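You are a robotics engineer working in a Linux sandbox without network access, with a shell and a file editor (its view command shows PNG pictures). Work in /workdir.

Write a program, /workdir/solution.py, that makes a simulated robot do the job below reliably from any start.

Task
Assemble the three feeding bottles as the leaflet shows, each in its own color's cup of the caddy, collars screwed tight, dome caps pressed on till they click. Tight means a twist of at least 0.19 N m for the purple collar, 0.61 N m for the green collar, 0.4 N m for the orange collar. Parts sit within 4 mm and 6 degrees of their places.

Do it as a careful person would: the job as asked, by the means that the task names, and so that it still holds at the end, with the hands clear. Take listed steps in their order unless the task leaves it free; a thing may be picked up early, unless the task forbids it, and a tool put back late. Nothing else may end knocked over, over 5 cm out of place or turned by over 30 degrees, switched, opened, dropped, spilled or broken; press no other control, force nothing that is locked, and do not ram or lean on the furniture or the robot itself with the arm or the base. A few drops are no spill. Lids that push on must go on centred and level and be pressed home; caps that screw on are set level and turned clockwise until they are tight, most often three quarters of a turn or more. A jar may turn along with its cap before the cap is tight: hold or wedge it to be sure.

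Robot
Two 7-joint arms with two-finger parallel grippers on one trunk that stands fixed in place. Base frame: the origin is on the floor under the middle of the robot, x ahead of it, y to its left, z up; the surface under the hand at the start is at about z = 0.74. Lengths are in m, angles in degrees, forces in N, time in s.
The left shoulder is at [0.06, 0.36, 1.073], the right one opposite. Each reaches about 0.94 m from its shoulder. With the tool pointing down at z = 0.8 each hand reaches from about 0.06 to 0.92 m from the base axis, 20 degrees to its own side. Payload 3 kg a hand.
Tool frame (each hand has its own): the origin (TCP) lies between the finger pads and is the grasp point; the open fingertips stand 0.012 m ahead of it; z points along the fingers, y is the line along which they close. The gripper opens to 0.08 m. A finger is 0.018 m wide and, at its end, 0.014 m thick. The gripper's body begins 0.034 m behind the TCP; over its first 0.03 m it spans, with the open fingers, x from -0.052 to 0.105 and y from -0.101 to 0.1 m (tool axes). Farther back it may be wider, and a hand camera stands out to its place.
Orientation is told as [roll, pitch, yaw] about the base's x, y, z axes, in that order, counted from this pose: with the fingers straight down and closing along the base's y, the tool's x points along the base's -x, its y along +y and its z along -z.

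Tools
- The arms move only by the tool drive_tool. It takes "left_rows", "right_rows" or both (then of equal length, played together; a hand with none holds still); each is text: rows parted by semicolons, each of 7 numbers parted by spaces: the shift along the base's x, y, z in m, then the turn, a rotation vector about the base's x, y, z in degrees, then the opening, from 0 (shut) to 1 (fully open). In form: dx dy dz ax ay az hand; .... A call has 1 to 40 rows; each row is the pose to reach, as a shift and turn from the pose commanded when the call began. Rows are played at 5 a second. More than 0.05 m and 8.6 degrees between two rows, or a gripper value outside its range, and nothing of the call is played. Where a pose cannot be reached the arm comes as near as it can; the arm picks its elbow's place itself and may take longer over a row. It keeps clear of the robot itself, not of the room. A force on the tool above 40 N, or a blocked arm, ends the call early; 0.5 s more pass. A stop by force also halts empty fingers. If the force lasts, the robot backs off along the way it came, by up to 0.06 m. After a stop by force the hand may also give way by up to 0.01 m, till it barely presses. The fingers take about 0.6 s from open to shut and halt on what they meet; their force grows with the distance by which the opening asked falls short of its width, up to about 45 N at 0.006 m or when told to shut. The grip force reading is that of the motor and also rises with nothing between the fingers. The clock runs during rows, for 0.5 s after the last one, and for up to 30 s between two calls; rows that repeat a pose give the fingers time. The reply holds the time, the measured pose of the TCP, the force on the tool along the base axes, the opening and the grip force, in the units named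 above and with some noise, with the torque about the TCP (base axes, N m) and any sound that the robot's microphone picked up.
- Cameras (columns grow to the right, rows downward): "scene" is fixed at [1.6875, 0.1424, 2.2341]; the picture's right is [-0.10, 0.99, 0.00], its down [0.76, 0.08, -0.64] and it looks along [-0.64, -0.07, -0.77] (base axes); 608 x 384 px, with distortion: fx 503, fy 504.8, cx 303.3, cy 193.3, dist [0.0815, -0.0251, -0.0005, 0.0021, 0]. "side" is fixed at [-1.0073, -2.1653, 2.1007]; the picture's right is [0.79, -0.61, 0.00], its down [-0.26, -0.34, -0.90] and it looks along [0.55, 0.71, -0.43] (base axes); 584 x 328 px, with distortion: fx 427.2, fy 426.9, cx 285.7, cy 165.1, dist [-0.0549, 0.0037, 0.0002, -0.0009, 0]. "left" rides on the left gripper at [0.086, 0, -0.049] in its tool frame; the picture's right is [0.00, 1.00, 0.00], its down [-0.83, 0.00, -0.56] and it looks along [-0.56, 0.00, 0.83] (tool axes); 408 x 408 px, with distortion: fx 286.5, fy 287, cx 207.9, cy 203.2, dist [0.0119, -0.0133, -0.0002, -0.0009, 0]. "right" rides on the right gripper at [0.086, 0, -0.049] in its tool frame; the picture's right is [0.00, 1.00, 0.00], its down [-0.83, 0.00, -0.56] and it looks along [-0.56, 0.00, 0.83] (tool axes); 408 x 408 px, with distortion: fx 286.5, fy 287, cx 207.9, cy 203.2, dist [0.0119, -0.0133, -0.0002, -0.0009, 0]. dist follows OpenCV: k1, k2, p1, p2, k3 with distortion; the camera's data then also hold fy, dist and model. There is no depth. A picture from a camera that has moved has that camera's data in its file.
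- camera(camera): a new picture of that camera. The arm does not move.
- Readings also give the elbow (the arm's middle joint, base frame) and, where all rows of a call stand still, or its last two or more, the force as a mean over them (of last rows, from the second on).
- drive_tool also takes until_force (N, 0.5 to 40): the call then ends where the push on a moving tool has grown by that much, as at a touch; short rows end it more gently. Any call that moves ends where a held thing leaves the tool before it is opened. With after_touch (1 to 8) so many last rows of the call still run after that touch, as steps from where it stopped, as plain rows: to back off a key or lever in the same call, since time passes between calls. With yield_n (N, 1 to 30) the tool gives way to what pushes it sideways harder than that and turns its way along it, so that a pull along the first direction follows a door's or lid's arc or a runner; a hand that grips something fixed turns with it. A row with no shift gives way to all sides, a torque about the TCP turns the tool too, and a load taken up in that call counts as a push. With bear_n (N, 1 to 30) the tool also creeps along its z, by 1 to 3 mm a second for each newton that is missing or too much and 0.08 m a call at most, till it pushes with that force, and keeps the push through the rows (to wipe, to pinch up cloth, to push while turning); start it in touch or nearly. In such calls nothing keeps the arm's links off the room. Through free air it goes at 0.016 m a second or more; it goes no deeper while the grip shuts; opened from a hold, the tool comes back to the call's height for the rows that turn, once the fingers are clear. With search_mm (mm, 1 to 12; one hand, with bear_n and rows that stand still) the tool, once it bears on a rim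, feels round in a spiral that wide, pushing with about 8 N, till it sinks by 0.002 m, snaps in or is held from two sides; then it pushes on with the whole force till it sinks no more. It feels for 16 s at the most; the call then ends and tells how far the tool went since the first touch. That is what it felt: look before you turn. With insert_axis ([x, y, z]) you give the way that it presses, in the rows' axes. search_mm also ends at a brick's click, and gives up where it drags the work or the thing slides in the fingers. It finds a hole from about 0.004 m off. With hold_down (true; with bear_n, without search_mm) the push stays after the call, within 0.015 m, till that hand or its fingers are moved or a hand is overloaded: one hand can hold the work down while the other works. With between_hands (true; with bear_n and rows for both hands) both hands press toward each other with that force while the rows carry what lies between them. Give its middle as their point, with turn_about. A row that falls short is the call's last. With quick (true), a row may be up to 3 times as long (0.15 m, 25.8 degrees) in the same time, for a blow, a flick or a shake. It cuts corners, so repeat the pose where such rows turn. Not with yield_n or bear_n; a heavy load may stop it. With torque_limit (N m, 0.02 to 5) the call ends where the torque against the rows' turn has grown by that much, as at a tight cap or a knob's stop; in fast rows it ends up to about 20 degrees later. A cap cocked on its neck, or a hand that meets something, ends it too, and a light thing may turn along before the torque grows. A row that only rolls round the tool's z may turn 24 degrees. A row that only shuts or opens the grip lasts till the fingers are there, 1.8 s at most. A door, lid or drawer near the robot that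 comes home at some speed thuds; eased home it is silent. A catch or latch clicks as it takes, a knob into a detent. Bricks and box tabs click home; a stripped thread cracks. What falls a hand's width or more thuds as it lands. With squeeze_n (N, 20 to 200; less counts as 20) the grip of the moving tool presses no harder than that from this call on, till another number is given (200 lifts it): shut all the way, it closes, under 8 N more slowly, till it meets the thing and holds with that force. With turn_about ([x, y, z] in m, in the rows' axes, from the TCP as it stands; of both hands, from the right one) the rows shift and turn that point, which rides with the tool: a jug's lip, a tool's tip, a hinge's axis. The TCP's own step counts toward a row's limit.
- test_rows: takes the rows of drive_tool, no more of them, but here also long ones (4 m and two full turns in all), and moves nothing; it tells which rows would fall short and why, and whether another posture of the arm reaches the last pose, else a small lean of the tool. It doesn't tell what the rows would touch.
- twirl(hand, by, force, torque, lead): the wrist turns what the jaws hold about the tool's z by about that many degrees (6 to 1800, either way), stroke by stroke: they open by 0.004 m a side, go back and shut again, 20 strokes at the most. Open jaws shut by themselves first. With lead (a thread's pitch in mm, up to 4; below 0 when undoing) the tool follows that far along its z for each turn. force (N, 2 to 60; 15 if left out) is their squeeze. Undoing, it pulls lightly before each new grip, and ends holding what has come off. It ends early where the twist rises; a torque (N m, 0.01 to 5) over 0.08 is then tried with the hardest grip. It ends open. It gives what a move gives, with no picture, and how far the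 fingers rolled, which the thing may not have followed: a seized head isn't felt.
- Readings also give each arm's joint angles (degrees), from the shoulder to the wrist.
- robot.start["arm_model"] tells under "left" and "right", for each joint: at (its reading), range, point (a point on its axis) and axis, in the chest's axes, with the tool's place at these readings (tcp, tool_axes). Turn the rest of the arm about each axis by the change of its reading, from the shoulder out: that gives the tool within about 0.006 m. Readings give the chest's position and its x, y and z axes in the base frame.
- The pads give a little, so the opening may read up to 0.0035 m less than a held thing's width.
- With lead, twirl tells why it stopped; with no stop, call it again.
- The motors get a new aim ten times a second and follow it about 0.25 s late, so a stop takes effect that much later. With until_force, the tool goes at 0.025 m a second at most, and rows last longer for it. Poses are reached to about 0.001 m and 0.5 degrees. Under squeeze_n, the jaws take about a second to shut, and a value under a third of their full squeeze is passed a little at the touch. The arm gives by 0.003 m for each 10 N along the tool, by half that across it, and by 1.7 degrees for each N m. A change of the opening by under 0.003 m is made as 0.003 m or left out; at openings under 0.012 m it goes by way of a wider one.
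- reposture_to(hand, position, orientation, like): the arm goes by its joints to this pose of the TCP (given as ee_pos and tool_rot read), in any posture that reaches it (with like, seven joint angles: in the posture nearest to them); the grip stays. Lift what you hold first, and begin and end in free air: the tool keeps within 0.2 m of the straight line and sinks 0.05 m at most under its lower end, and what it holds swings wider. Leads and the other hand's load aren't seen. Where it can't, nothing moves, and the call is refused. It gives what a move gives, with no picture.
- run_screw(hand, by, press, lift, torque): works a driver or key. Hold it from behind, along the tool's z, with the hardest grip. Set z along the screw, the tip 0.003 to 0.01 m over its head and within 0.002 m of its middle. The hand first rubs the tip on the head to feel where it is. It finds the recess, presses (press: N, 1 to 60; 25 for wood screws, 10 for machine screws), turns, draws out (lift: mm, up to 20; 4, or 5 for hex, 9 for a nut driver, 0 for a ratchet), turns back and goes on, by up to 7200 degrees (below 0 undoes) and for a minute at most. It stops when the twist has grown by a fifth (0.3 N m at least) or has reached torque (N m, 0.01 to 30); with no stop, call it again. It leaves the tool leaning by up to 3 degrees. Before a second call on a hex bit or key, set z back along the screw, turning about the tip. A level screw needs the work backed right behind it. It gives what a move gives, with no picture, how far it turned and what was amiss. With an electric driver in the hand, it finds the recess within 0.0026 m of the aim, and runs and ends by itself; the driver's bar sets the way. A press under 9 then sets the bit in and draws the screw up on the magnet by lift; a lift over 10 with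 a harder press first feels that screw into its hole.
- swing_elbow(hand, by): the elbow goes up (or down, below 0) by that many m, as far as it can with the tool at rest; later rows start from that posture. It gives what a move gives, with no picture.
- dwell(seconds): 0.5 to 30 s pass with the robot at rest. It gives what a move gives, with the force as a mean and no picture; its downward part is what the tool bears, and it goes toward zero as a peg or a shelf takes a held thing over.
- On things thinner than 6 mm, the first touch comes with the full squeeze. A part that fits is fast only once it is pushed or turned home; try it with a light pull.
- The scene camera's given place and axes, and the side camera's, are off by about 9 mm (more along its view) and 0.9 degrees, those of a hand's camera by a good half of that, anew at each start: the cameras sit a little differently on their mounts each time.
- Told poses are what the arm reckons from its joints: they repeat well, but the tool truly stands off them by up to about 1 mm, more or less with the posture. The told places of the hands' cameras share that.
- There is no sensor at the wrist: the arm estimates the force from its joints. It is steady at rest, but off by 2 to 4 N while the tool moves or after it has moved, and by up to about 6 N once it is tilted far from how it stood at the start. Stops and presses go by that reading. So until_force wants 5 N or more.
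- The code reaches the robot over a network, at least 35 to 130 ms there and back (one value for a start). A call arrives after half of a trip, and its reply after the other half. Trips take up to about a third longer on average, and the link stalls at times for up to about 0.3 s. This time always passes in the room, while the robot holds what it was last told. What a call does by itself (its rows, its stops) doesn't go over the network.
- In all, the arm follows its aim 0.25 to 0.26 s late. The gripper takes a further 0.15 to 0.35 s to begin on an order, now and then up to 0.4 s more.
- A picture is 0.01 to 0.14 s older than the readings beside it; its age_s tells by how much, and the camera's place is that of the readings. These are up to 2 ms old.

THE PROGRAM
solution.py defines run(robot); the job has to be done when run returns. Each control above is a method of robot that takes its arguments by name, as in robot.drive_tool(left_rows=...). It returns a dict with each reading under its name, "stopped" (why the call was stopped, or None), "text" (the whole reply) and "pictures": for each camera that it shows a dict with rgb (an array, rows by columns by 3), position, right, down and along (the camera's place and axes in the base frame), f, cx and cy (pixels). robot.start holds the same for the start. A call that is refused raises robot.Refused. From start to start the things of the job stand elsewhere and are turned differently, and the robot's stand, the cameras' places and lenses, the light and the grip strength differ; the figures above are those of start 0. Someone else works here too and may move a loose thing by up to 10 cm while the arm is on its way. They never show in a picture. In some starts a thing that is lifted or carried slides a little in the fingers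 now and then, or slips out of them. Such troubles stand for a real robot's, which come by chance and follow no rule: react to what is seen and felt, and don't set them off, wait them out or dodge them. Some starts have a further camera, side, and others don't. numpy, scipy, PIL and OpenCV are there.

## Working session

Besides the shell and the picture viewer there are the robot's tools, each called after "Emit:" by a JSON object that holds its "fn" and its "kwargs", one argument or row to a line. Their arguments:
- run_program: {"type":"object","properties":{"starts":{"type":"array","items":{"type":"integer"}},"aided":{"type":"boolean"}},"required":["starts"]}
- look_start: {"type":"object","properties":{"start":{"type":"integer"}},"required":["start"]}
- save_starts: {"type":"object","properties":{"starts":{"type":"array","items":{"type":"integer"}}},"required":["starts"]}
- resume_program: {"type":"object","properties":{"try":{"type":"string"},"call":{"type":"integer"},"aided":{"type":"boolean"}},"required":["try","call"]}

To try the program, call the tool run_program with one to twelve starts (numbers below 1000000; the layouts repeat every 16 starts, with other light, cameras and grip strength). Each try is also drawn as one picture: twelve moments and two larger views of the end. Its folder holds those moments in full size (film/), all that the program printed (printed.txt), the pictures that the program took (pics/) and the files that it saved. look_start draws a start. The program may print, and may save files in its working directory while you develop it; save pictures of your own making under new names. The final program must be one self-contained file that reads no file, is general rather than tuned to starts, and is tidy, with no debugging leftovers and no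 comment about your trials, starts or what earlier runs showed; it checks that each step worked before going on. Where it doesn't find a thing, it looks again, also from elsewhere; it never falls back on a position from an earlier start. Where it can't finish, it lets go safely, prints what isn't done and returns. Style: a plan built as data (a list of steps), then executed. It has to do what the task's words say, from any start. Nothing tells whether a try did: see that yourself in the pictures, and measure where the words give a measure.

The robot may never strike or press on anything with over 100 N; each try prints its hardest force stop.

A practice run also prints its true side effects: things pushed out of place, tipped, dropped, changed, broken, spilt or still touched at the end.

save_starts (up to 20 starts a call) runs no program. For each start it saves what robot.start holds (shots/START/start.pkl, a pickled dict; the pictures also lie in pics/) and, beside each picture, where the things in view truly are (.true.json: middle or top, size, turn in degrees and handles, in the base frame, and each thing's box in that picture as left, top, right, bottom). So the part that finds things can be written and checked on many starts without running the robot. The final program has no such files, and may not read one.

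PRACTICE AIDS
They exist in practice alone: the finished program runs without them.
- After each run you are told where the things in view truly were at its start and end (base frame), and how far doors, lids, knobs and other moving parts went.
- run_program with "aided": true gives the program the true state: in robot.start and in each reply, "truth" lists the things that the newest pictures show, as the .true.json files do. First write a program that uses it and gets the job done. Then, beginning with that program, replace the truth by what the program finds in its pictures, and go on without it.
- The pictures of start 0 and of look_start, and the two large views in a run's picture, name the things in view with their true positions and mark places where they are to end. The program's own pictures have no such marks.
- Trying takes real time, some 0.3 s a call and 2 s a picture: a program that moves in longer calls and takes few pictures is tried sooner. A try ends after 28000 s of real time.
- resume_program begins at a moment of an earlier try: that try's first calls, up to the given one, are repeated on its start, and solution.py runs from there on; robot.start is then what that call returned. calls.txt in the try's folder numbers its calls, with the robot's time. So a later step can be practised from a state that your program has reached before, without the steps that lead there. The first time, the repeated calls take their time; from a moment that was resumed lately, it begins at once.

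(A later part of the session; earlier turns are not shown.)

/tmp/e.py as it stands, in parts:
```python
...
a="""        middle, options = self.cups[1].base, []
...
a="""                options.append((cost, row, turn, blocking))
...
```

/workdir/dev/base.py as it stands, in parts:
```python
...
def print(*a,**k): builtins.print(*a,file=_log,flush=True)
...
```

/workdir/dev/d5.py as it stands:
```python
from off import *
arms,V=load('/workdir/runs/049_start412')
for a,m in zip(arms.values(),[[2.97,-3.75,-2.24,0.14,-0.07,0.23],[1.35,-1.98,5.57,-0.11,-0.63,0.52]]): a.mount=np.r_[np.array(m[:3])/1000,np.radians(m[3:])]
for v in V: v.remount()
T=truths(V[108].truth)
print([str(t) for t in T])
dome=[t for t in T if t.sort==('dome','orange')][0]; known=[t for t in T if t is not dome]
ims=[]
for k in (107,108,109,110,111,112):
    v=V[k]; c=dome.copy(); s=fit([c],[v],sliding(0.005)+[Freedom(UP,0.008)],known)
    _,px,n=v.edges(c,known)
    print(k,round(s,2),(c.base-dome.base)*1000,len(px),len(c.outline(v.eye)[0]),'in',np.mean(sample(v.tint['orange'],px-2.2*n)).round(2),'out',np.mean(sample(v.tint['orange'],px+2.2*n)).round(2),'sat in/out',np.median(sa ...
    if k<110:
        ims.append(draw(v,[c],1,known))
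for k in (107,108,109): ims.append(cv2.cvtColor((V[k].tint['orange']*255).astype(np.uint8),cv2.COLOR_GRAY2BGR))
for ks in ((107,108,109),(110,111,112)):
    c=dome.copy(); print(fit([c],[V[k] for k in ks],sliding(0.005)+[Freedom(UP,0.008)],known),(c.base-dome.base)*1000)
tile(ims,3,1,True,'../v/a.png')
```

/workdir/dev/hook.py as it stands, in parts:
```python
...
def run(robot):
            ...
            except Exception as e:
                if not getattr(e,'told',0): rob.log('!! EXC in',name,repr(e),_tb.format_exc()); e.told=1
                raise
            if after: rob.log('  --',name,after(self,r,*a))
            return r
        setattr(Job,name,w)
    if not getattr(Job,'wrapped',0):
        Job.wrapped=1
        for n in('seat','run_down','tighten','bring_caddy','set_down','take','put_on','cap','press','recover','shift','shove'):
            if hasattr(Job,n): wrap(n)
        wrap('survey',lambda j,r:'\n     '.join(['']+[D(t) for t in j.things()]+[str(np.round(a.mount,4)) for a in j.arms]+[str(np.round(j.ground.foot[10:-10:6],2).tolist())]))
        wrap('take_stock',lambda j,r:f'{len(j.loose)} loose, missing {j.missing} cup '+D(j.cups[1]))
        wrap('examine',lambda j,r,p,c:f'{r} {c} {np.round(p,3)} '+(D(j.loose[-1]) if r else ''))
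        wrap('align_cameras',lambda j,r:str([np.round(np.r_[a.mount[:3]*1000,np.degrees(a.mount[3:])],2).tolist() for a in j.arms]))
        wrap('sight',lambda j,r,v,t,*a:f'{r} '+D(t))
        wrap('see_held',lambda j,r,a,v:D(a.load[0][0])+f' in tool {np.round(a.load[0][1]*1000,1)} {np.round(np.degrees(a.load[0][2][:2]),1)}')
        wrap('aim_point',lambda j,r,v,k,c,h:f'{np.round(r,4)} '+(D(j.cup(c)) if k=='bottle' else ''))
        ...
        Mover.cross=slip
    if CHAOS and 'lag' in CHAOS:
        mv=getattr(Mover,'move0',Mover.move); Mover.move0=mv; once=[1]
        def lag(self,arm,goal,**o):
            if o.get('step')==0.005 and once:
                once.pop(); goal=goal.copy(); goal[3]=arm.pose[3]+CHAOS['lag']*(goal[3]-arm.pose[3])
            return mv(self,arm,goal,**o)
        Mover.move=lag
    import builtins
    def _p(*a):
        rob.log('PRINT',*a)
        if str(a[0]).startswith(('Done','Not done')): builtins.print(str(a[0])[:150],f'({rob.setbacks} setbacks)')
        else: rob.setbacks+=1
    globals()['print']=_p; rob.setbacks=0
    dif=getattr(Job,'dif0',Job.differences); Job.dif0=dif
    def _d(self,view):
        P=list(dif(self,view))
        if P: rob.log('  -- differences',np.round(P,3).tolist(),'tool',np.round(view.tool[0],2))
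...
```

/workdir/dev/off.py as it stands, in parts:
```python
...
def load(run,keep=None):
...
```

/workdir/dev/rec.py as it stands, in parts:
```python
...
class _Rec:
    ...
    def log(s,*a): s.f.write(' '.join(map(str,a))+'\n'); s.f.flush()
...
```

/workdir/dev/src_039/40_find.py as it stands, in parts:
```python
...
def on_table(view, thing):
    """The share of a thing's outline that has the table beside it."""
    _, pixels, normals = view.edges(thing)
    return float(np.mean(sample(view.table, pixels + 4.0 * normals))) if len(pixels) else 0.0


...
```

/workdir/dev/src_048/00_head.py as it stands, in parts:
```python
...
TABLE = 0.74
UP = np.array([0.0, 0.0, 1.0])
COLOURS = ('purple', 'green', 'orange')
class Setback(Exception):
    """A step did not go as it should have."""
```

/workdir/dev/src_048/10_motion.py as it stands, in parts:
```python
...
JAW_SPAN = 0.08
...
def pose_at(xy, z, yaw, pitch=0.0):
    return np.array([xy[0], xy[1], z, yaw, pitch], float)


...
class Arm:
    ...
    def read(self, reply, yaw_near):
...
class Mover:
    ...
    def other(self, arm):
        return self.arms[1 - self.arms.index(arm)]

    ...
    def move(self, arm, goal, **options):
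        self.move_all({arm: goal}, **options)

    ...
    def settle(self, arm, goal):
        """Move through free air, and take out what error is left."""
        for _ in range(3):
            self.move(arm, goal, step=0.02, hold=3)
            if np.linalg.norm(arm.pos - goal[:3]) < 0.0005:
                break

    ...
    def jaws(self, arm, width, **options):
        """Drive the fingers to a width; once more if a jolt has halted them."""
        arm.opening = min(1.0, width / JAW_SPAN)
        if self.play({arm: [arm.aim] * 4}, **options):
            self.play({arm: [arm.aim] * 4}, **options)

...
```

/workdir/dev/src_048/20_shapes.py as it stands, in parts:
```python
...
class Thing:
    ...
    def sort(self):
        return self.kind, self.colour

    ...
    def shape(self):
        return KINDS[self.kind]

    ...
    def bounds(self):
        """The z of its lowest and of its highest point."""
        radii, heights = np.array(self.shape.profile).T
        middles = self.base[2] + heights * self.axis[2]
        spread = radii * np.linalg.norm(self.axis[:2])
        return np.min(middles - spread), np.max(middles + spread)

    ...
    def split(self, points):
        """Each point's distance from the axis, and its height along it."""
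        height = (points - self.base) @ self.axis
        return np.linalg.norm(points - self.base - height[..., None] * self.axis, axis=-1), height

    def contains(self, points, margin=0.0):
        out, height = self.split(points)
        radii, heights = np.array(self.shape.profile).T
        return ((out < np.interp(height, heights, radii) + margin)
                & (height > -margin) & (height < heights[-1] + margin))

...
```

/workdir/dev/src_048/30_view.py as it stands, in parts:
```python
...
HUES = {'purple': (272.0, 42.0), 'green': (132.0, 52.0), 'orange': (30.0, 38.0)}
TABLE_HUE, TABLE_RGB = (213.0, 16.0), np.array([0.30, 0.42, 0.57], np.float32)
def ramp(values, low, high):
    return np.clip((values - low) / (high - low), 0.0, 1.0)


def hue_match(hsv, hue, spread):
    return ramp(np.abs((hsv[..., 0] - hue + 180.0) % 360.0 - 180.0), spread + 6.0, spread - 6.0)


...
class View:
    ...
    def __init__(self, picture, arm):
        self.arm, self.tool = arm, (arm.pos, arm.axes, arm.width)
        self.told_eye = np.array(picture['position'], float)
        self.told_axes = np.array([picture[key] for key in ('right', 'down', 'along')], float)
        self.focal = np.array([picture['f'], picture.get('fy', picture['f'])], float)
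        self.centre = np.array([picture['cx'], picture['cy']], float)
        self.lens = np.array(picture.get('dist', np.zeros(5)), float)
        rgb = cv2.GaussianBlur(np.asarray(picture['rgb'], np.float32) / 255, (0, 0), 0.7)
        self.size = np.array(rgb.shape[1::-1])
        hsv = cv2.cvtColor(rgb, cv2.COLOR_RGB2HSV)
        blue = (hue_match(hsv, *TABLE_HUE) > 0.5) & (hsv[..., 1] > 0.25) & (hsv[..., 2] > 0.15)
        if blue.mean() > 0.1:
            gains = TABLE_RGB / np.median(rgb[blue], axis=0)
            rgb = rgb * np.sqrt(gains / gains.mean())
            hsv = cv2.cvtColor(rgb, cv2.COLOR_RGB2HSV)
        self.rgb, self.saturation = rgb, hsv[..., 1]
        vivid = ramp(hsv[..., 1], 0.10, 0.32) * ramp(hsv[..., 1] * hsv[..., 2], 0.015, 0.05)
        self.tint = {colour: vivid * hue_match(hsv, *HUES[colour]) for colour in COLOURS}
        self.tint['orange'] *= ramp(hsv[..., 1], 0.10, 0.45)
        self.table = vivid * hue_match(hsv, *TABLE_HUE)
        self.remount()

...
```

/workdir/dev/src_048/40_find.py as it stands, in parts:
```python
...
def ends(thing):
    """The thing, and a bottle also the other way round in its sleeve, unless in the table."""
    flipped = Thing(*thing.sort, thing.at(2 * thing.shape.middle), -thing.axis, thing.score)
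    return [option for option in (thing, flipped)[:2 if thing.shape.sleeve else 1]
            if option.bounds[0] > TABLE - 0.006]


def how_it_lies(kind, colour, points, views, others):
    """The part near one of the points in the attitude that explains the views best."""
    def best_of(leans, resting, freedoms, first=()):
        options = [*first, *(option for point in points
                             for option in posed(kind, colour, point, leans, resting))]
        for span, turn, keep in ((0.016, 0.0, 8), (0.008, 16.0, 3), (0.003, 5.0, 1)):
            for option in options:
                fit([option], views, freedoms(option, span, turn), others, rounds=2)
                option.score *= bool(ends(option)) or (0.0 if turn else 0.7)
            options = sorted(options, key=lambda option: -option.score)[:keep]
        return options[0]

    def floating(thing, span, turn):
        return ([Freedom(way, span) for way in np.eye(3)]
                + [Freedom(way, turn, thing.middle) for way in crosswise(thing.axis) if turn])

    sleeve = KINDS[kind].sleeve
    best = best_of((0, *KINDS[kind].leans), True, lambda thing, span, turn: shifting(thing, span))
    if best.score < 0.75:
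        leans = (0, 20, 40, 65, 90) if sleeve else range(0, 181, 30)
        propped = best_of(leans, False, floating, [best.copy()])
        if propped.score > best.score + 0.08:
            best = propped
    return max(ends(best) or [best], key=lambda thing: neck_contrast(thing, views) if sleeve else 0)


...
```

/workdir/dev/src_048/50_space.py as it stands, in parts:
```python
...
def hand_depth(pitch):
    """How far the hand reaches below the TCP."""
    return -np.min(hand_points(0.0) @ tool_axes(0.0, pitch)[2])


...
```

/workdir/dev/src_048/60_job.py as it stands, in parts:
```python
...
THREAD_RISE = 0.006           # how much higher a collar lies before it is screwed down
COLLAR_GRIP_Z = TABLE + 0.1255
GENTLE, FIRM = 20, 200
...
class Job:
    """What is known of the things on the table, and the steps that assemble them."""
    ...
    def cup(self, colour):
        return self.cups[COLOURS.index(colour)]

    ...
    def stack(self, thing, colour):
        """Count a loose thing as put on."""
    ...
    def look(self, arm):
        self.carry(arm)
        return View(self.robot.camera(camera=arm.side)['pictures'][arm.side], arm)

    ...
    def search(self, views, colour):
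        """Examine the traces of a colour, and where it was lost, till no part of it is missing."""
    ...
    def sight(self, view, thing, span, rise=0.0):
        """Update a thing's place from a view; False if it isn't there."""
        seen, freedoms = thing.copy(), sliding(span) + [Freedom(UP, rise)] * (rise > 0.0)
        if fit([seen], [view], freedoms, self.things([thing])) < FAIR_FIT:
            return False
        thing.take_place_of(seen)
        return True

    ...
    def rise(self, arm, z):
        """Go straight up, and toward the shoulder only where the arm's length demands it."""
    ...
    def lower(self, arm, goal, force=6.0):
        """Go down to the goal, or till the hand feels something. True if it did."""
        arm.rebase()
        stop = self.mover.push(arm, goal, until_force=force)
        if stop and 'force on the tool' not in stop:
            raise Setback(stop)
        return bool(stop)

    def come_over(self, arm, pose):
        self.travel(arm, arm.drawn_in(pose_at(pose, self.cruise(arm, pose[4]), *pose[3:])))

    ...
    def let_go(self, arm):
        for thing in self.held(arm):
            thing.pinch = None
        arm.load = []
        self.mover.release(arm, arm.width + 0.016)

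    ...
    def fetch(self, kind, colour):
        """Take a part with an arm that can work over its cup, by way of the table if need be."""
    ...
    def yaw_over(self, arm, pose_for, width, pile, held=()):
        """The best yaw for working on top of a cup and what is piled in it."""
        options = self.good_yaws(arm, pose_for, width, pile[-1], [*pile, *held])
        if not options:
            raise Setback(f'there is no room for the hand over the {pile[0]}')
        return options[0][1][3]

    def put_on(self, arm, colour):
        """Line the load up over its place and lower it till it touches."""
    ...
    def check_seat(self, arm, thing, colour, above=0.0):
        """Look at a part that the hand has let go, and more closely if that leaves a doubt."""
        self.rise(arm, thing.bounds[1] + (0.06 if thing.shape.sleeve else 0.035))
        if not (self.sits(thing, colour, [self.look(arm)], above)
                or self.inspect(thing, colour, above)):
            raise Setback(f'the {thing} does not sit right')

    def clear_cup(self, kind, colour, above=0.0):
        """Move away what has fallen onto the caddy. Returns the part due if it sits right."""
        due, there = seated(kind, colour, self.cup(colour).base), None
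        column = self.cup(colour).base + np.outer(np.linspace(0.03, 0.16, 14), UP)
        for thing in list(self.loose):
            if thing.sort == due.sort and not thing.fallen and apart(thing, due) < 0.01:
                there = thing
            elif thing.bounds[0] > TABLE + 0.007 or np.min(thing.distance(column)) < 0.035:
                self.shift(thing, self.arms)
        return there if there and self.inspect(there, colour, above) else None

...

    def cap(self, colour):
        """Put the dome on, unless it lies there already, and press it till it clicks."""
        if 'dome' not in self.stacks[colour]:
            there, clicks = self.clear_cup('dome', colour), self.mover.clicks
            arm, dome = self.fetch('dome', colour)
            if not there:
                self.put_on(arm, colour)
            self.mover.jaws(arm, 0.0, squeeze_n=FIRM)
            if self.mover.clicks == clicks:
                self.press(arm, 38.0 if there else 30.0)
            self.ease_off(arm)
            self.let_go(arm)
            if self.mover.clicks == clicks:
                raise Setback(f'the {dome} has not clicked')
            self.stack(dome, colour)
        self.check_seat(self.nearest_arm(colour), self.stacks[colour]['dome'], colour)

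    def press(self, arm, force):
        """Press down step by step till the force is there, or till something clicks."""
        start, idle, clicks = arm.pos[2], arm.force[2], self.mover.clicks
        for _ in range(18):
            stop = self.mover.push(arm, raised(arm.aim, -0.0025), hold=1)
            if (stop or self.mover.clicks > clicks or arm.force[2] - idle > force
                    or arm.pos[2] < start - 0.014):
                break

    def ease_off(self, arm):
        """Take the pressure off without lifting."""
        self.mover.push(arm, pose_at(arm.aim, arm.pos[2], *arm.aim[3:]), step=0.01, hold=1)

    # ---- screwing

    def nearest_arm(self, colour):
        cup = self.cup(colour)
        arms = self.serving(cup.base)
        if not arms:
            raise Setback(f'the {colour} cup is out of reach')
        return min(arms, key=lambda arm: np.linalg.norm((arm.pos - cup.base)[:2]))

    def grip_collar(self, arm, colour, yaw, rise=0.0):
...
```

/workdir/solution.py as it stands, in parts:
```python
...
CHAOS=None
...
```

```bash
cd /workdir; python - <<'E'
import cv2,numpy as np
p='/workdir/runs/048_start412/pics/'
ims=[cv2.resize(cv2.imread(p+n+'_right.png'),(306,306),interpolation=cv2.INTER_AREA) for n in('745','781','793','804','813','816','822','843','864','888','890','904')]
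cv2.imwrite('v/a.png',np.vstack([np.hstack(ims[k:k+4]) for k in(0,4,8)]))
E
sed -n '689,712p;753,790p' runs/048_start412/calls.txt | awk '{printf "%s:%s%s ",$1,$2,($4=="camera"?"C":"")}'
```

```text
689:1011.6C 690:1012.7 691:1014.3 692:1015.6 693:1016.9 694:1018.3 695:1019.2 696:1020.2 697:1021.1 698:1022.0 699:1023.0 700:1023.9 701:1024.9 702:1025.8 703:1026.8 704:1027.9 705:1029.2 706:1030.8 707:1031.7 708:1035.1 709:1037.6 710:1037.6C 711:1037.7C 712:1040.9 753:1135.8C 754:1139.6 755:1139.6C 756:1141.0 757:1142.4 758:1142.4C 759:1143.8 760:1146.8 761:1149.3 762:1150.3 763:1151.3 764:1151.3C 765:1152.4 766:1154.0 767:1155.3 768:1156.5 769:1157.9 770:1159.1 771:1160.5 772:1161.7 773:1163.1 774:1164.3 775:1165.7 776:1166.9 777:1168.3 778:1169.5 779:1170.8 780:1172.1 781:1173.5 782:1174.6 783:1176.0 784:1176.0C 785:1177.1 786:1178.6 787:1180.0 788:1181.3 789:1182.5 790:1183.9 
```

View /workdir/v/a.png

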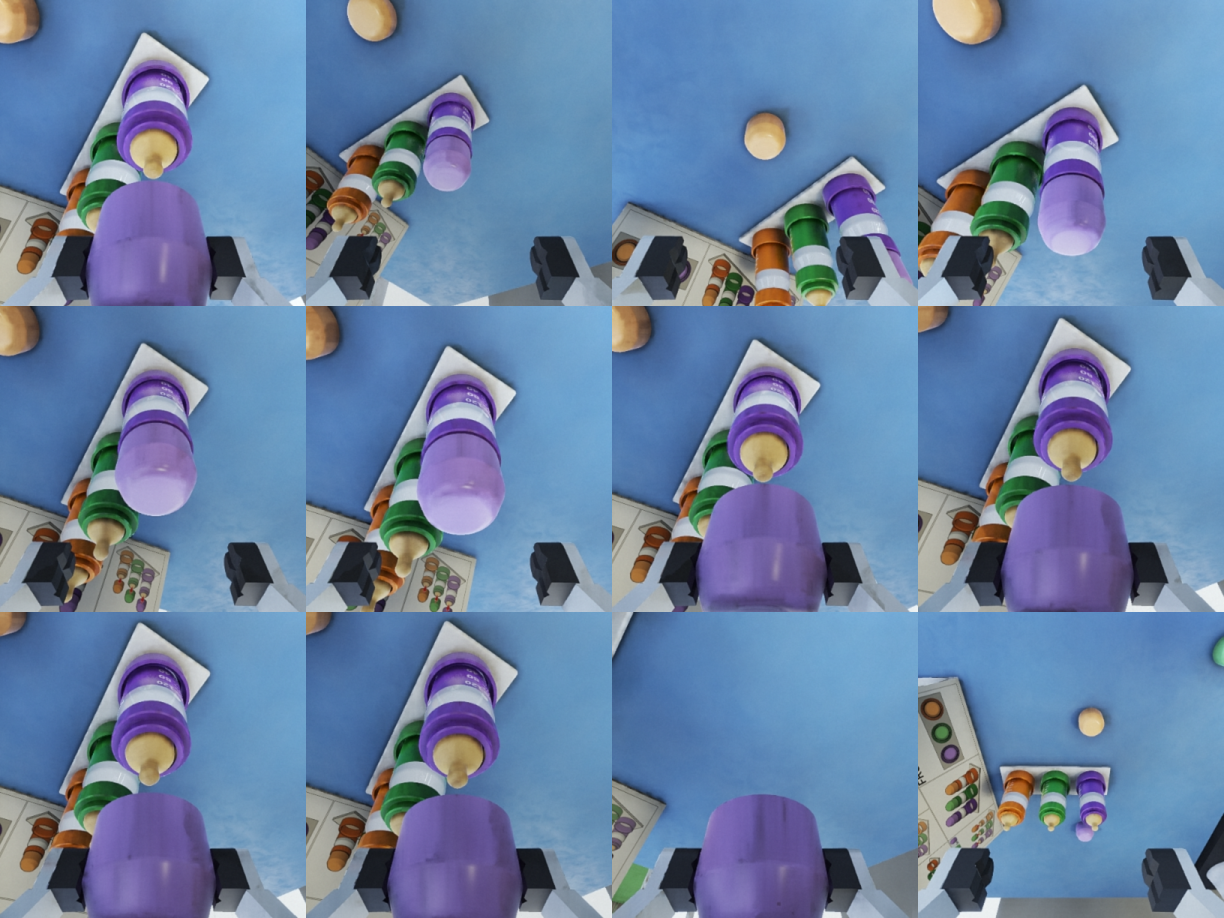

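```bash
cd /workdir/dev; cat > touch.py <<'E'
import sys,re,numpy as np,glob
rows=[]
for r in sorted(glob.glob('/workdir/runs/'+sys.argv[1])):
    L=open(r+'/log.txt').read().split('\n'); cur=None
    for l in L:
        if l.startswith('== cap'): cur=l.split()[2][0]; tool=None; z0=None; n=0; eh=ec=None
        elif l.startswith(('== recover','== tighten','== run_down')): cur=None
        if not cur: continue
        m=re.search(r'see_held \w+ dome.*err=\[(.*?)\].*in tool \[(.*?)\]',l)
        if m: tool=[float(x) for x in m[2].split()]; eh=np.array([float(x) for x in m[1].split()]); n=0
        m=re.search(r'sight True \w+ collar.*err=\[(.*?)\]',l)
        if m: ec=np.array([float(x) for x in m[1].split()])
        m=re.match(r'#\d+ \[\d+\] ([LR]) \d+r p=(\[.*?\]) r=(\[.*?\]) F=(\[.*?\])',l)
        if m: z=eval(m[2])[2]; n+='until_force' in l
        if l.startswith('== press') and tool and z0 is None: z0=z
        if z0 and (('heard' in l and ('snap' in l or 'click' in l)) or (l.startswith('!!') and 'not clicked' in l)):
            rows.append((round((z0-0.8607)*1000-tool[2],1),round((z-z0)*1000,1),'F' if l.startswith('!!') else '',n,round(float(np.linalg.norm((ec-eh)[:2])),1))); cur=None
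rows.sort(); print(len(rows)); print(' '.join(f'{a}/{b}{f}' +(f'x{n}' if n>1 else '')+f'({e})' for a,b,f,n,e in rows))
E
python touch.py '04[2349]_*'
```

```text
112
0.3/-1.9(1.5) 0.5/-1.4(0.6) 0.5/-1.4(1.4) 0.7/-1.5(0.7) 0.8/-1.3(0.6) 0.8/-1.3(0.9) 0.9/-1.4(1.4) 0.9/-1.3(0.6) 0.9/-1.2(0.9) 1.0/-1.6(1.7) 1.2/-1.5(0.8) 1.2/-1.4(0.8) 1.2/-1.1(0.8) 1.3/-1.5(0.5) 1.3/-1.5(0.6) 1.3/-1.5(1.4) 1.3/-1.4(0.7) 1.4/-1.6(0.7) 1.4/-1.4(0.5) 1.4/-1.4(0.7) 1.4/-1.2(1.0) 1.5/-1.3(0.6) 1.6/-1.6(0.6) 1.6/-1.5(0.5) 1.7/-1.6(0.5) 1.7/-1.5(0.2) 1.7/-1.4(1.3) 1.7/-1.4(1.3) 1.7/-1.3(0.8) 1.7/-1.2(0.6) 1.8/-1.8(0.7) 1.8/-1.7(0.5) 1.8/-1.7(1.0) 1.8/-1.5(1.4) 1.8/-1.4(0.4) 1.8/-1.3(0.1) 1.9/-2.4(0.7) 1.9/-1.6(0.9) 1.9/-1.5(0.5) 2.0/-1.7(0.8) 2.0/-1.5(0.7) 2.0/-1.4(0.6) 2.0/-1.3(0.3) 2.0/-1.3(0.6) 2.1/-2.2(1.0) 2.1/-1.6(0.1) 2.1/-1.6(0.6) 2.1/-1.5(0.3) 2.1/-1.5(0.7) 2.1/-1.4(0.4) 2.1/-1.2(1.1) 2.2/-1.4(0.5) 2.2/-1.4(0.7) 2.2/-1.3(1.1) 2.2/-1.2(0.6) 2.3/-1.6(0.4) 2.3/-1.5(0.7) 2.3/-1.3(0.9) 2.4/-1.5(0.0) 2.4/-1.5(0.6) 2.5/-1.4(0.6) 2.5/-1.2(1.0) 2.6/-1.6(1.0) 2.6/-1.3(0.9) 2.8/-1.4(1.6) 2.8/-1.2(1.2) 3.2/-1.2(1.3) 3.3/-1.2(1.3) 3.5/-4.2(1.2) 4.1/-4.9(0.2) 4.4/-7.6(0.9) 4.7/-6.6(1.3) 5.3/-5.5(0.6) 5.5/-6.1(0.5) 5.6/-4.4F(0.3) 5.7/-7.9(2.3) 5.8/-8.0(1.4) 6.0/-7.8(1.9) 6.0/-6.7(0.5) 6.1/-7.5(2.6) 6.1/-6.7(2.1) 6.3/-6.5(0.9) 6.4/-6.5(0.7) 6.4/-5.6(1.3) 6.5/-7.1(0.5) 6.5/-6.8(0.1) 6.5/-6.7(0.3) 6.5/-6.3(0.7) 6.6/-7.1(1.1) 6.8/-6.7(0.1) 6.8/-6.1(0.7) 7.0/-7.9(0.4) 7.0/-6.6(0.3) 7.0/-6.6(0.9) 7.1/-12.1(1.0) 7.1/-6.4(1.3) 7.3/-7.0(0.5) 7.4/-7.0(0.5) 7.5/-7.1(0.3) 7.5/-6.8(0.0) 7.5/-6.4(0.1) 7.6/-2.4F(0.9) 7.9/-6.6(0.9) 8.0/-6.7(1.1) 8.0/-4.5F(0.9) 8.0/-3.6F(1.8) 8.1/-6.4(0.9) 8.1/-6.4(1.6) 8.2/-6.2(1.3) 8.3/-13.0(0.7) 10.2/-1.4Fx7(2.3) 11.3/-2.0Fx2(3.4)
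```

```bash
cd /workdir/dev; cat > /tmp/e.py <<'E'
def sub(p,a,b):
    s=open(p).read(); assert s.count(a)==1,(p,a); open(p,'w').write(s.replace(a,b))
J='/workdir/dev/src/60_job.py'
s=open(J).read()
a=s[s.index("    def cap(self, colour):"):s.index("    def press(self, arm, force):")]
sub(J,a,'''    def cap(self, colour):
        """Put the dome on, unless it lies there already, and press it till it clicks."""
        if 'dome' not in self.stacks[colour]:
            dome, clicks = self.clear_cup('dome', colour, DOME_RISE), self.mover.clicks
            if dome is None:
                arm, dome = self.fetch('dome', colour)
                self.put_on(arm, colour)
                self.mover.jaws(arm, 0.0, squeeze_n=FIRM)
                if self.mover.clicks == clicks:
                    self.press(arm, 28.0)
                self.ease_off(arm)
                self.let_go(arm)
            for _ in range(2):
                if self.mover.clicks == clicks:
                    self.press_top(dome, colour)
            if self.mover.clicks == clicks:
                raise Setback(f'the {dome} has not clicked')
            self.stack(dome, colour)
        self.check_seat(self.nearest_arm(colour), self.stacks[colour]['dome'], colour)

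    def press_top(self, dome, colour):
        """Press on a dome with shut fingers; out of the grip it is round and settles level."""
        arm, pile = self.nearest_arm(colour), [self.cup(colour), *self.stacks[colour].values()]
        dome.base, dome.axis = on_table(dome.base, dome.shape.seat + DOME_RISE), UP
        z = dome.bounds[1] + hand_depth(0.0)
        yaw = self.yaw_over(arm, lambda yaw: pose_at(dome.base, z, yaw), 0.0, pile + [dome])
        self.come_over(arm, pose_at(dome.base, z, yaw))
        if not self.sight(self.look(arm), dome, 0.006):
            raise Setback(f'the {dome} does not lie on its collar')
        self.mover.jaws(arm, 0.0)
        self.mover.settle(arm, pose_at(dome.base, z + 0.01, yaw))
        if self.lower(arm, pose_at(dome.base, z - 0.007, yaw)):
            self.press(arm, 35.0)
            self.ease_off(arm)
        self.rise(arm, z + 0.02)
        self.let_go(arm)
        arm.opening = 1.0

''')
sub(J,"COLLAR_GRIP_Z = TABLE","DOME_RISE = 0.003             # and a dome before it clicks\nCOLLAR_GRIP_Z = TABLE")
sub(J,"    def clear_cup(self, kind, colour, above=0.0):","    def clear_cup(self, kind, colour, above):")
F='/workdir/dev/src/40_find.py'
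sub(F,'''def how_it_lies(''','''def buried(thing, others):
    """Whether the middle of a thing lies inside the body of a bottle."""
    return any(other.shape.sleeve and other.contains(thing.middle)
               and other.split(thing.middle)[1] < other.shape.sleeve[1] for other in others)


def how_it_lies(''')
sub(F,'''                option.score *= bool(ends(option)) or (0.0 if turn else 0.7)
''','''                if not ends(option) or buried(option, others):
                    option.score *= 0.0 if turn else 0.7
''')
V='/workdir/dev/src/30_view.py'
sub(V,'''        vivid = ramp(hsv[..., 1], 0.10, 0.32) * ramp(hsv[..., 1] * hsv[..., 2], 0.015, 0.05)
        self.tint = {colour: vivid * hue_match(hsv, *HUES[colour]) for colour in COLOURS}
        self.tint['orange'] *= ramp(hsv[..., 1], 0.10, 0.45)
        self.table = vivid * hue_match(hsv, *TABLE_HUE)
''','''        lit = ramp(hsv[..., 1] * hsv[..., 2], 0.015, 0.05)
        vivid = lit * ramp(hsv[..., 1], 0.10, 0.32)
        unbleached = hsv[..., 1] * (1.0 + 0.6 * ramp(hsv[..., 2], 0.7, 0.9))
        unlike_paper = lit * ramp(unbleached, 0.10, 0.32) * ramp(unbleached, 0.10, 0.45)
        self.tint = {colour: (unlike_paper if colour == 'orange' else vivid)
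                     * hue_match(hsv, *HUES[colour]) for colour in COLOURS}
        self.table = vivid * hue_match(hsv, *TABLE_HUE)
''')
E
python /tmp/e.py; python d5.py; cat t8.py | head -50; cat errs.py
```

```text
['purple cup', 'green cup', 'orange cup', 'purple bottle', 'nipple', 'green bottle', 'nipple', 'orange bottle', 'nipple', 'purple collar', 'purple dome', 'green collar', 'green dome', 'orange collar', 'orange dome']
107 0.54 [ 0.21 -2.33  3.75] 64 104 in 0.59 out 0.05 sat in/out 0.26 0.09
108 0.77 [ 2.46 -2.36  3.57] 56 100 in 0.77 out 0.0 sat in/out 0.28 0.43
109 0.46 [0.53 0.19 3.76] 64 104 in 0.56 out 0.1 sat in/out 0.26 0.09
110 0.48 [ 0.31 -2.11  3.28] 63 104 in 0.57 out 0.09 sat in/out 0.26 0.07
111 0.62 [ 1.74 -1.78  3.06] 56 104 in 0.62 out 0.0 sat in/out 0.31 0.42
112 0.46 [ 2.09 -2.37  1.39] 67 104 in 0.47 out 0.01 sat in/out 0.27 0.14
0.576521891062377 [ 1.45 -1.38  2.01]
0.49919491680587996 [ 1.35 -1.51  2.32]
# survey on recorded runs: true against false candidates
from off import *
want=[seated(k,c,UP).sort for k in PARTS for c in COLOURS]
for r in sorted(glob.glob('/workdir/runs/'+sys.argv[1])):
    arms,V=load(r); V=V[:6]
    if not V or not V[0].truth: continue
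    T=truths(list({(t['name'],round(t['centre'][0],2),round(t['centre'][1],2)):t for v in V for t in v.truth}.values()))
    found=candidates(V,want+[('cup',c) for c in COLOURS]); cups=pick_cups(found); parts,miss=pick_parts(found,want,cups or [])
    ok=lambda t:any(x.sort==t.sort and apart(x,t)<0.025 for x in T)
    off=[t for t in found if t.kind!='cup' and all(apart(x,t)>0.04 for x in T)]
    marg=min([p.score-t.score for p in parts for t in found if t is not p and not ok(t) and (apart(t,p)<0.035 or t in off and t.sort==p.sort)]+[1])
    print(r[14:],'bad',[str(p) for p in parts if not ok(p)],miss,f'foot {min(footing(V,t) for t in T if t.kind!="cup"):.2f} smin {min(p.score for p in parts):.2f} margin {marg:.2f} off',[(str(t),round(t.score,2),round(footing(V,t),2)) for t in off[:2]],flush=True)
    for p in parts:
        for t in found:
            if t is not p and not ok(t) and (apart(t,p)<0.035 or t in off and t.sort==p.sort) and p.score-t.score<0.12: print('     rival',p,round(p.score,2),'vs',t,round(t.score,2),'same place' if apart(t,p)<0.035 else f'at {np.round(t.base[:2],2)} foot {footing(V,t):.2f}')
import sys,re,numpy as np,glob
for r in sorted(glob.glob('/workdir/runs/'+sys.argv[1])):
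    last={}; cam=None; rows={'L':[],'R':[]}
    for l in open(r+'/log.txt'):
        m=re.match(r'#\d+ \[\d+\] ([LR]) \d+r p=(\[.*?\]) r=(\[.*?\])',l)
        if m: last[m[1]]=(eval(m[2]),eval(m[3]))
        m=re.match(r'#\d+ pic \d+ (\w)',l)
        if m: cam=m[1].upper()
        m=re.match(r'  -- sight True (.*?) \[.*lean=0.0 s=(\S+) err=\[(.*?)\] tilt=0',l)
        if m and float(m[2])>0.6:
            e=np.array(m[3].split(),float); p,o=last[cam]
            if np.abs(e[:2]).max()<8: rows[cam].append((o[2],*p,*e[:2],m[1]))
    out=r[14:]
    for c,R in rows.items():
        if len(R)<4: continue
        a=np.radians([x[0] for x in R]); E=np.array([x[4:6] for x in R])
        A=np.zeros((2*len(R),4)); A[::2]=np.c_[np.ones(len(a)),0*a,np.cos(a),-np.sin(a)]; A[1::2]=np.c_[0*a,np.ones(len(a)),np.sin(a),np.cos(a)]
        s=np.linalg.solve(A.T@A+0.01*np.eye(4),A.T@E.ravel()); res=E.ravel()-A@s
        out+=f' | {c} n={len(R)} world {np.round(s[:2],1)} tool {np.round(s[2:],1)} res {res.std():.1f} max {np.linalg.norm(E,axis=1).max():.1f}'
        if len(sys.argv)>2 and sys.argv[2]==c:
            for x in R: print(x)
    print(out)
```

View /workdir/v/a.png

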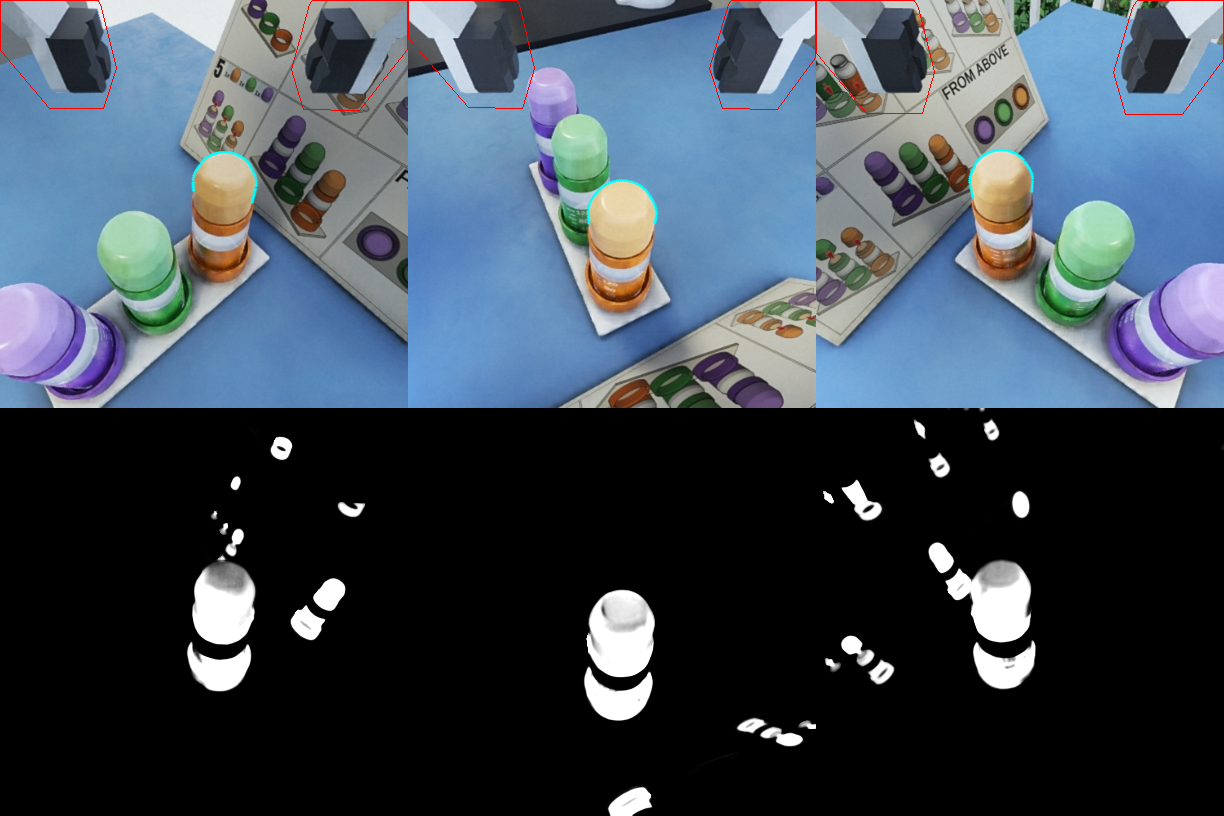

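```bash
cd /workdir/dev; cat > /tmp/e.py <<'E'
def sub(p,a,b):
    s=open(p).read(); assert s.count(a)==1,(p,a); open(p,'w').write(s.replace(a,b))
J='/workdir/dev/src/60_job.py'
sub(J,'''        if not self.sight(self.look(arm), dome, 0.006):
            raise Setback(f'the {dome} does not lie on its collar')
        self.mover.jaws(arm, 0.0)
        self.mover.settle(arm, pose_at(dome.base, z + 0.01, yaw))
        if self.lower(arm, pose_at(dome.base, z - 0.007, yaw)):
            self.press(arm, 35.0)
            self.ease_off(arm)
        self.rise(arm, z + 0.02)
        self.let_go(arm)
        arm.opening = 1.0
''','''        self.sight(self.look(arm), dome, 0.004)
        self.mover.jaws(arm, 0.0)
        self.mover.move(arm, pose_at(dome.base, arm.pos[2], yaw))
        if self.lower(arm, pose_at(dome.base, z - 0.007, yaw)):
            self.press(arm, 35.0)
            self.ease_off(arm)
        self.rise(arm, z + 0.02)
        self.mover.jaws(arm, JAW_SPAN)
''')
H='/workdir/dev/hook.py'
sub(H,"'cap','press',","'cap','press','press_top',")
sub(H,"    import builtins\n    def _p","""    if CHAOS and 'nopress' in CHAOS:
        pr=getattr(Job,'press0',Job.press); Job.press0=pr
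        Job.press=lambda self,arm,f:None if f==28.0 else pr(self,arm,f)
    import builtins
    def _p""")
sub('/workdir/dev/t8.py',"arms,V=load(r); V=V[:6]","arms,V=load(r,lambda i,s:i<6)")
E
python /tmp/e.py; ./mk.sh "dict(nopress=1)" 0 0; OMP_NUM_THREADS=1 timeout 560 python t8.py '04[349]_*'
```

```text
2304 ../solution.py
Not done: everything. (2 setbacks)
043_start212 bad [] [] foot 1.00 smin 0.70 margin 0.14 off [('green bottle', 0.37, 1.0), ('orange bottle', 0.31, 0.65)]
043_start213 bad [] [] foot 1.00 smin 0.71 margin 0.14 off [('nipple', 0.26, 1.0), ('orange bottle', 0.06, 0.32)]
043_start214 bad [] [] foot 1.00 smin 0.66 margin 0.15 off [('nipple', 0.23, 1.0), ('orange dome', 0.14, 0.57)]
043_start215 bad [] [] foot 1.00 smin 0.71 margin 0.08 off [('nipple', 0.09, 0.9), ('orange dome', 0.06, 1.0)]
     rival green bottle 0.79 vs green cup 0.71 same place
     rival orange bottle 0.71 vs orange collar 0.61 same place
043_start216 bad [] [] foot 1.00 smin 0.69 margin 0.13 off [('green bottle', 0.28, 0.82), ('green dome', 0.23, 0.65)]
043_start217 bad [] [] foot 1.00 smin 0.65 margin 0.15 off [('green bottle', 0.46, 1.0), ('green bottle', 0.44, 1.0)]
043_start218 bad [] [] foot 1.00 smin 0.64 margin 0.15 off [('green bottle', 0.28, 0.57), ('green bottle', 0.1, 0.82)]
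043_start219 bad [] [] foot 1.00 smin 0.70 margin 0.10 off []
     rival orange bottle 0.72 vs orange collar 0.62 same place
043_start220 bad [] [] foot 1.00 smin 0.57 margin 0.11 off [('nipple', 0.25, 1.0), ('orange collar', 0.23, 1.0)]
     rival purple dome 0.57 vs purple bottle 0.47 same place
043_start221 bad [] [] foot 1.00 smin 0.70 margin 0.14 off [('green bottle', 0.17, 0.57)]
043_start222 bad [] [] foot 1.00 smin 0.72 margin 0.16 off [('green bottle', 0.23, 0.48), ('green bottle', 0.15, 0.48)]
043_start223 bad [] [] foot 1.00 smin 0.67 margin 0.18 off [('nipple', 0.24, 1.0), ('green bottle', 0.15, 0.32)]
044_start224 bad [] [] foot 1.00 smin 0.69 margin 0.18 off [('orange bottle', 0.14, 0.48), ('nipple', 0.14, 0.57)]
044_start225 bad [] [] foot 1.00 smin 0.72 margin 0.18 off [('green bottle', 0.29, 0.48), ('green bottle', 0.26, 0.48)]
044_start226 bad [] [] foot 1.00 smin 0.71 margin 0.16 off [('green bottle', 0.31, 0.48), ('green bottle', 0.16, 0.48)]
044_start227 bad [] [] foot 1.00 smin 0.73 margin 0.13 off [('green collar', 0.31, 0.98)]
044_start228 bad [] [] foot 1.00 smin 0.73 margin 0.17 off [('green bottle', 0.23, 0.48), ('green bottle', 0.23, 0.48)]
044_start229 bad [] [] foot 1.00 smin 0.69 margin 0.13 off [('nipple', 0.25, 1.0), ('orange dome', 0.17, 0.82)]
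044_start230 bad [] [] foot 1.00 smin 0.65 margin 0.19 off [('green bottle', 0.17, 0.57)]
044_start231 bad [] [] foot 1.00 smin 0.60 margin -0.10 off [('green bottle', 0.22, 1.0), ('orange collar', 0.07, 0.65)]
     rival orange bottle 0.71 vs orange collar 0.59 same place
     rival green bottle 0.6 vs green cup 0.69 same place
     rival green bottle 0.6 vs green collar 0.54 same place
044_start232 bad [] [] foot 1.00 smin 0.65 margin 0.11 off [('purple collar', 0.34, 0.9), ('green dome', 0.26, 0.57)]
     rival orange bottle 0.65 vs orange collar 0.55 same place
044_start233 bad [] [] foot 1.00 smin 0.64 margin 0.14 off [('green bottle', 0.29, 0.65), ('green bottle', 0.2, 0.4)]
044_start242 bad [] [] foot 1.00 smin 0.71 margin 0.13 off [('green bottle', 0.35, 0.48), ('green bottle', 0.27, 0.48)]
044_start243 bad [] [] foot 1.00 smin 0.68 margin 0.10 off [('nipple', 0.25, 0.98), ('nipple', 0.08, 0.32)]
     rival orange bottle 0.73 vs orange collar 0.64 same place
049_start412 bad [] [] foot 1.00 smin 0.56 margin 0.07 off [('green bottle', 0.14, 0.48)]
     rival orange collar 0.86 vs orange dome 0.79 same place
     rival orange bottle 0.71 vs orange collar 0.59 same place
```

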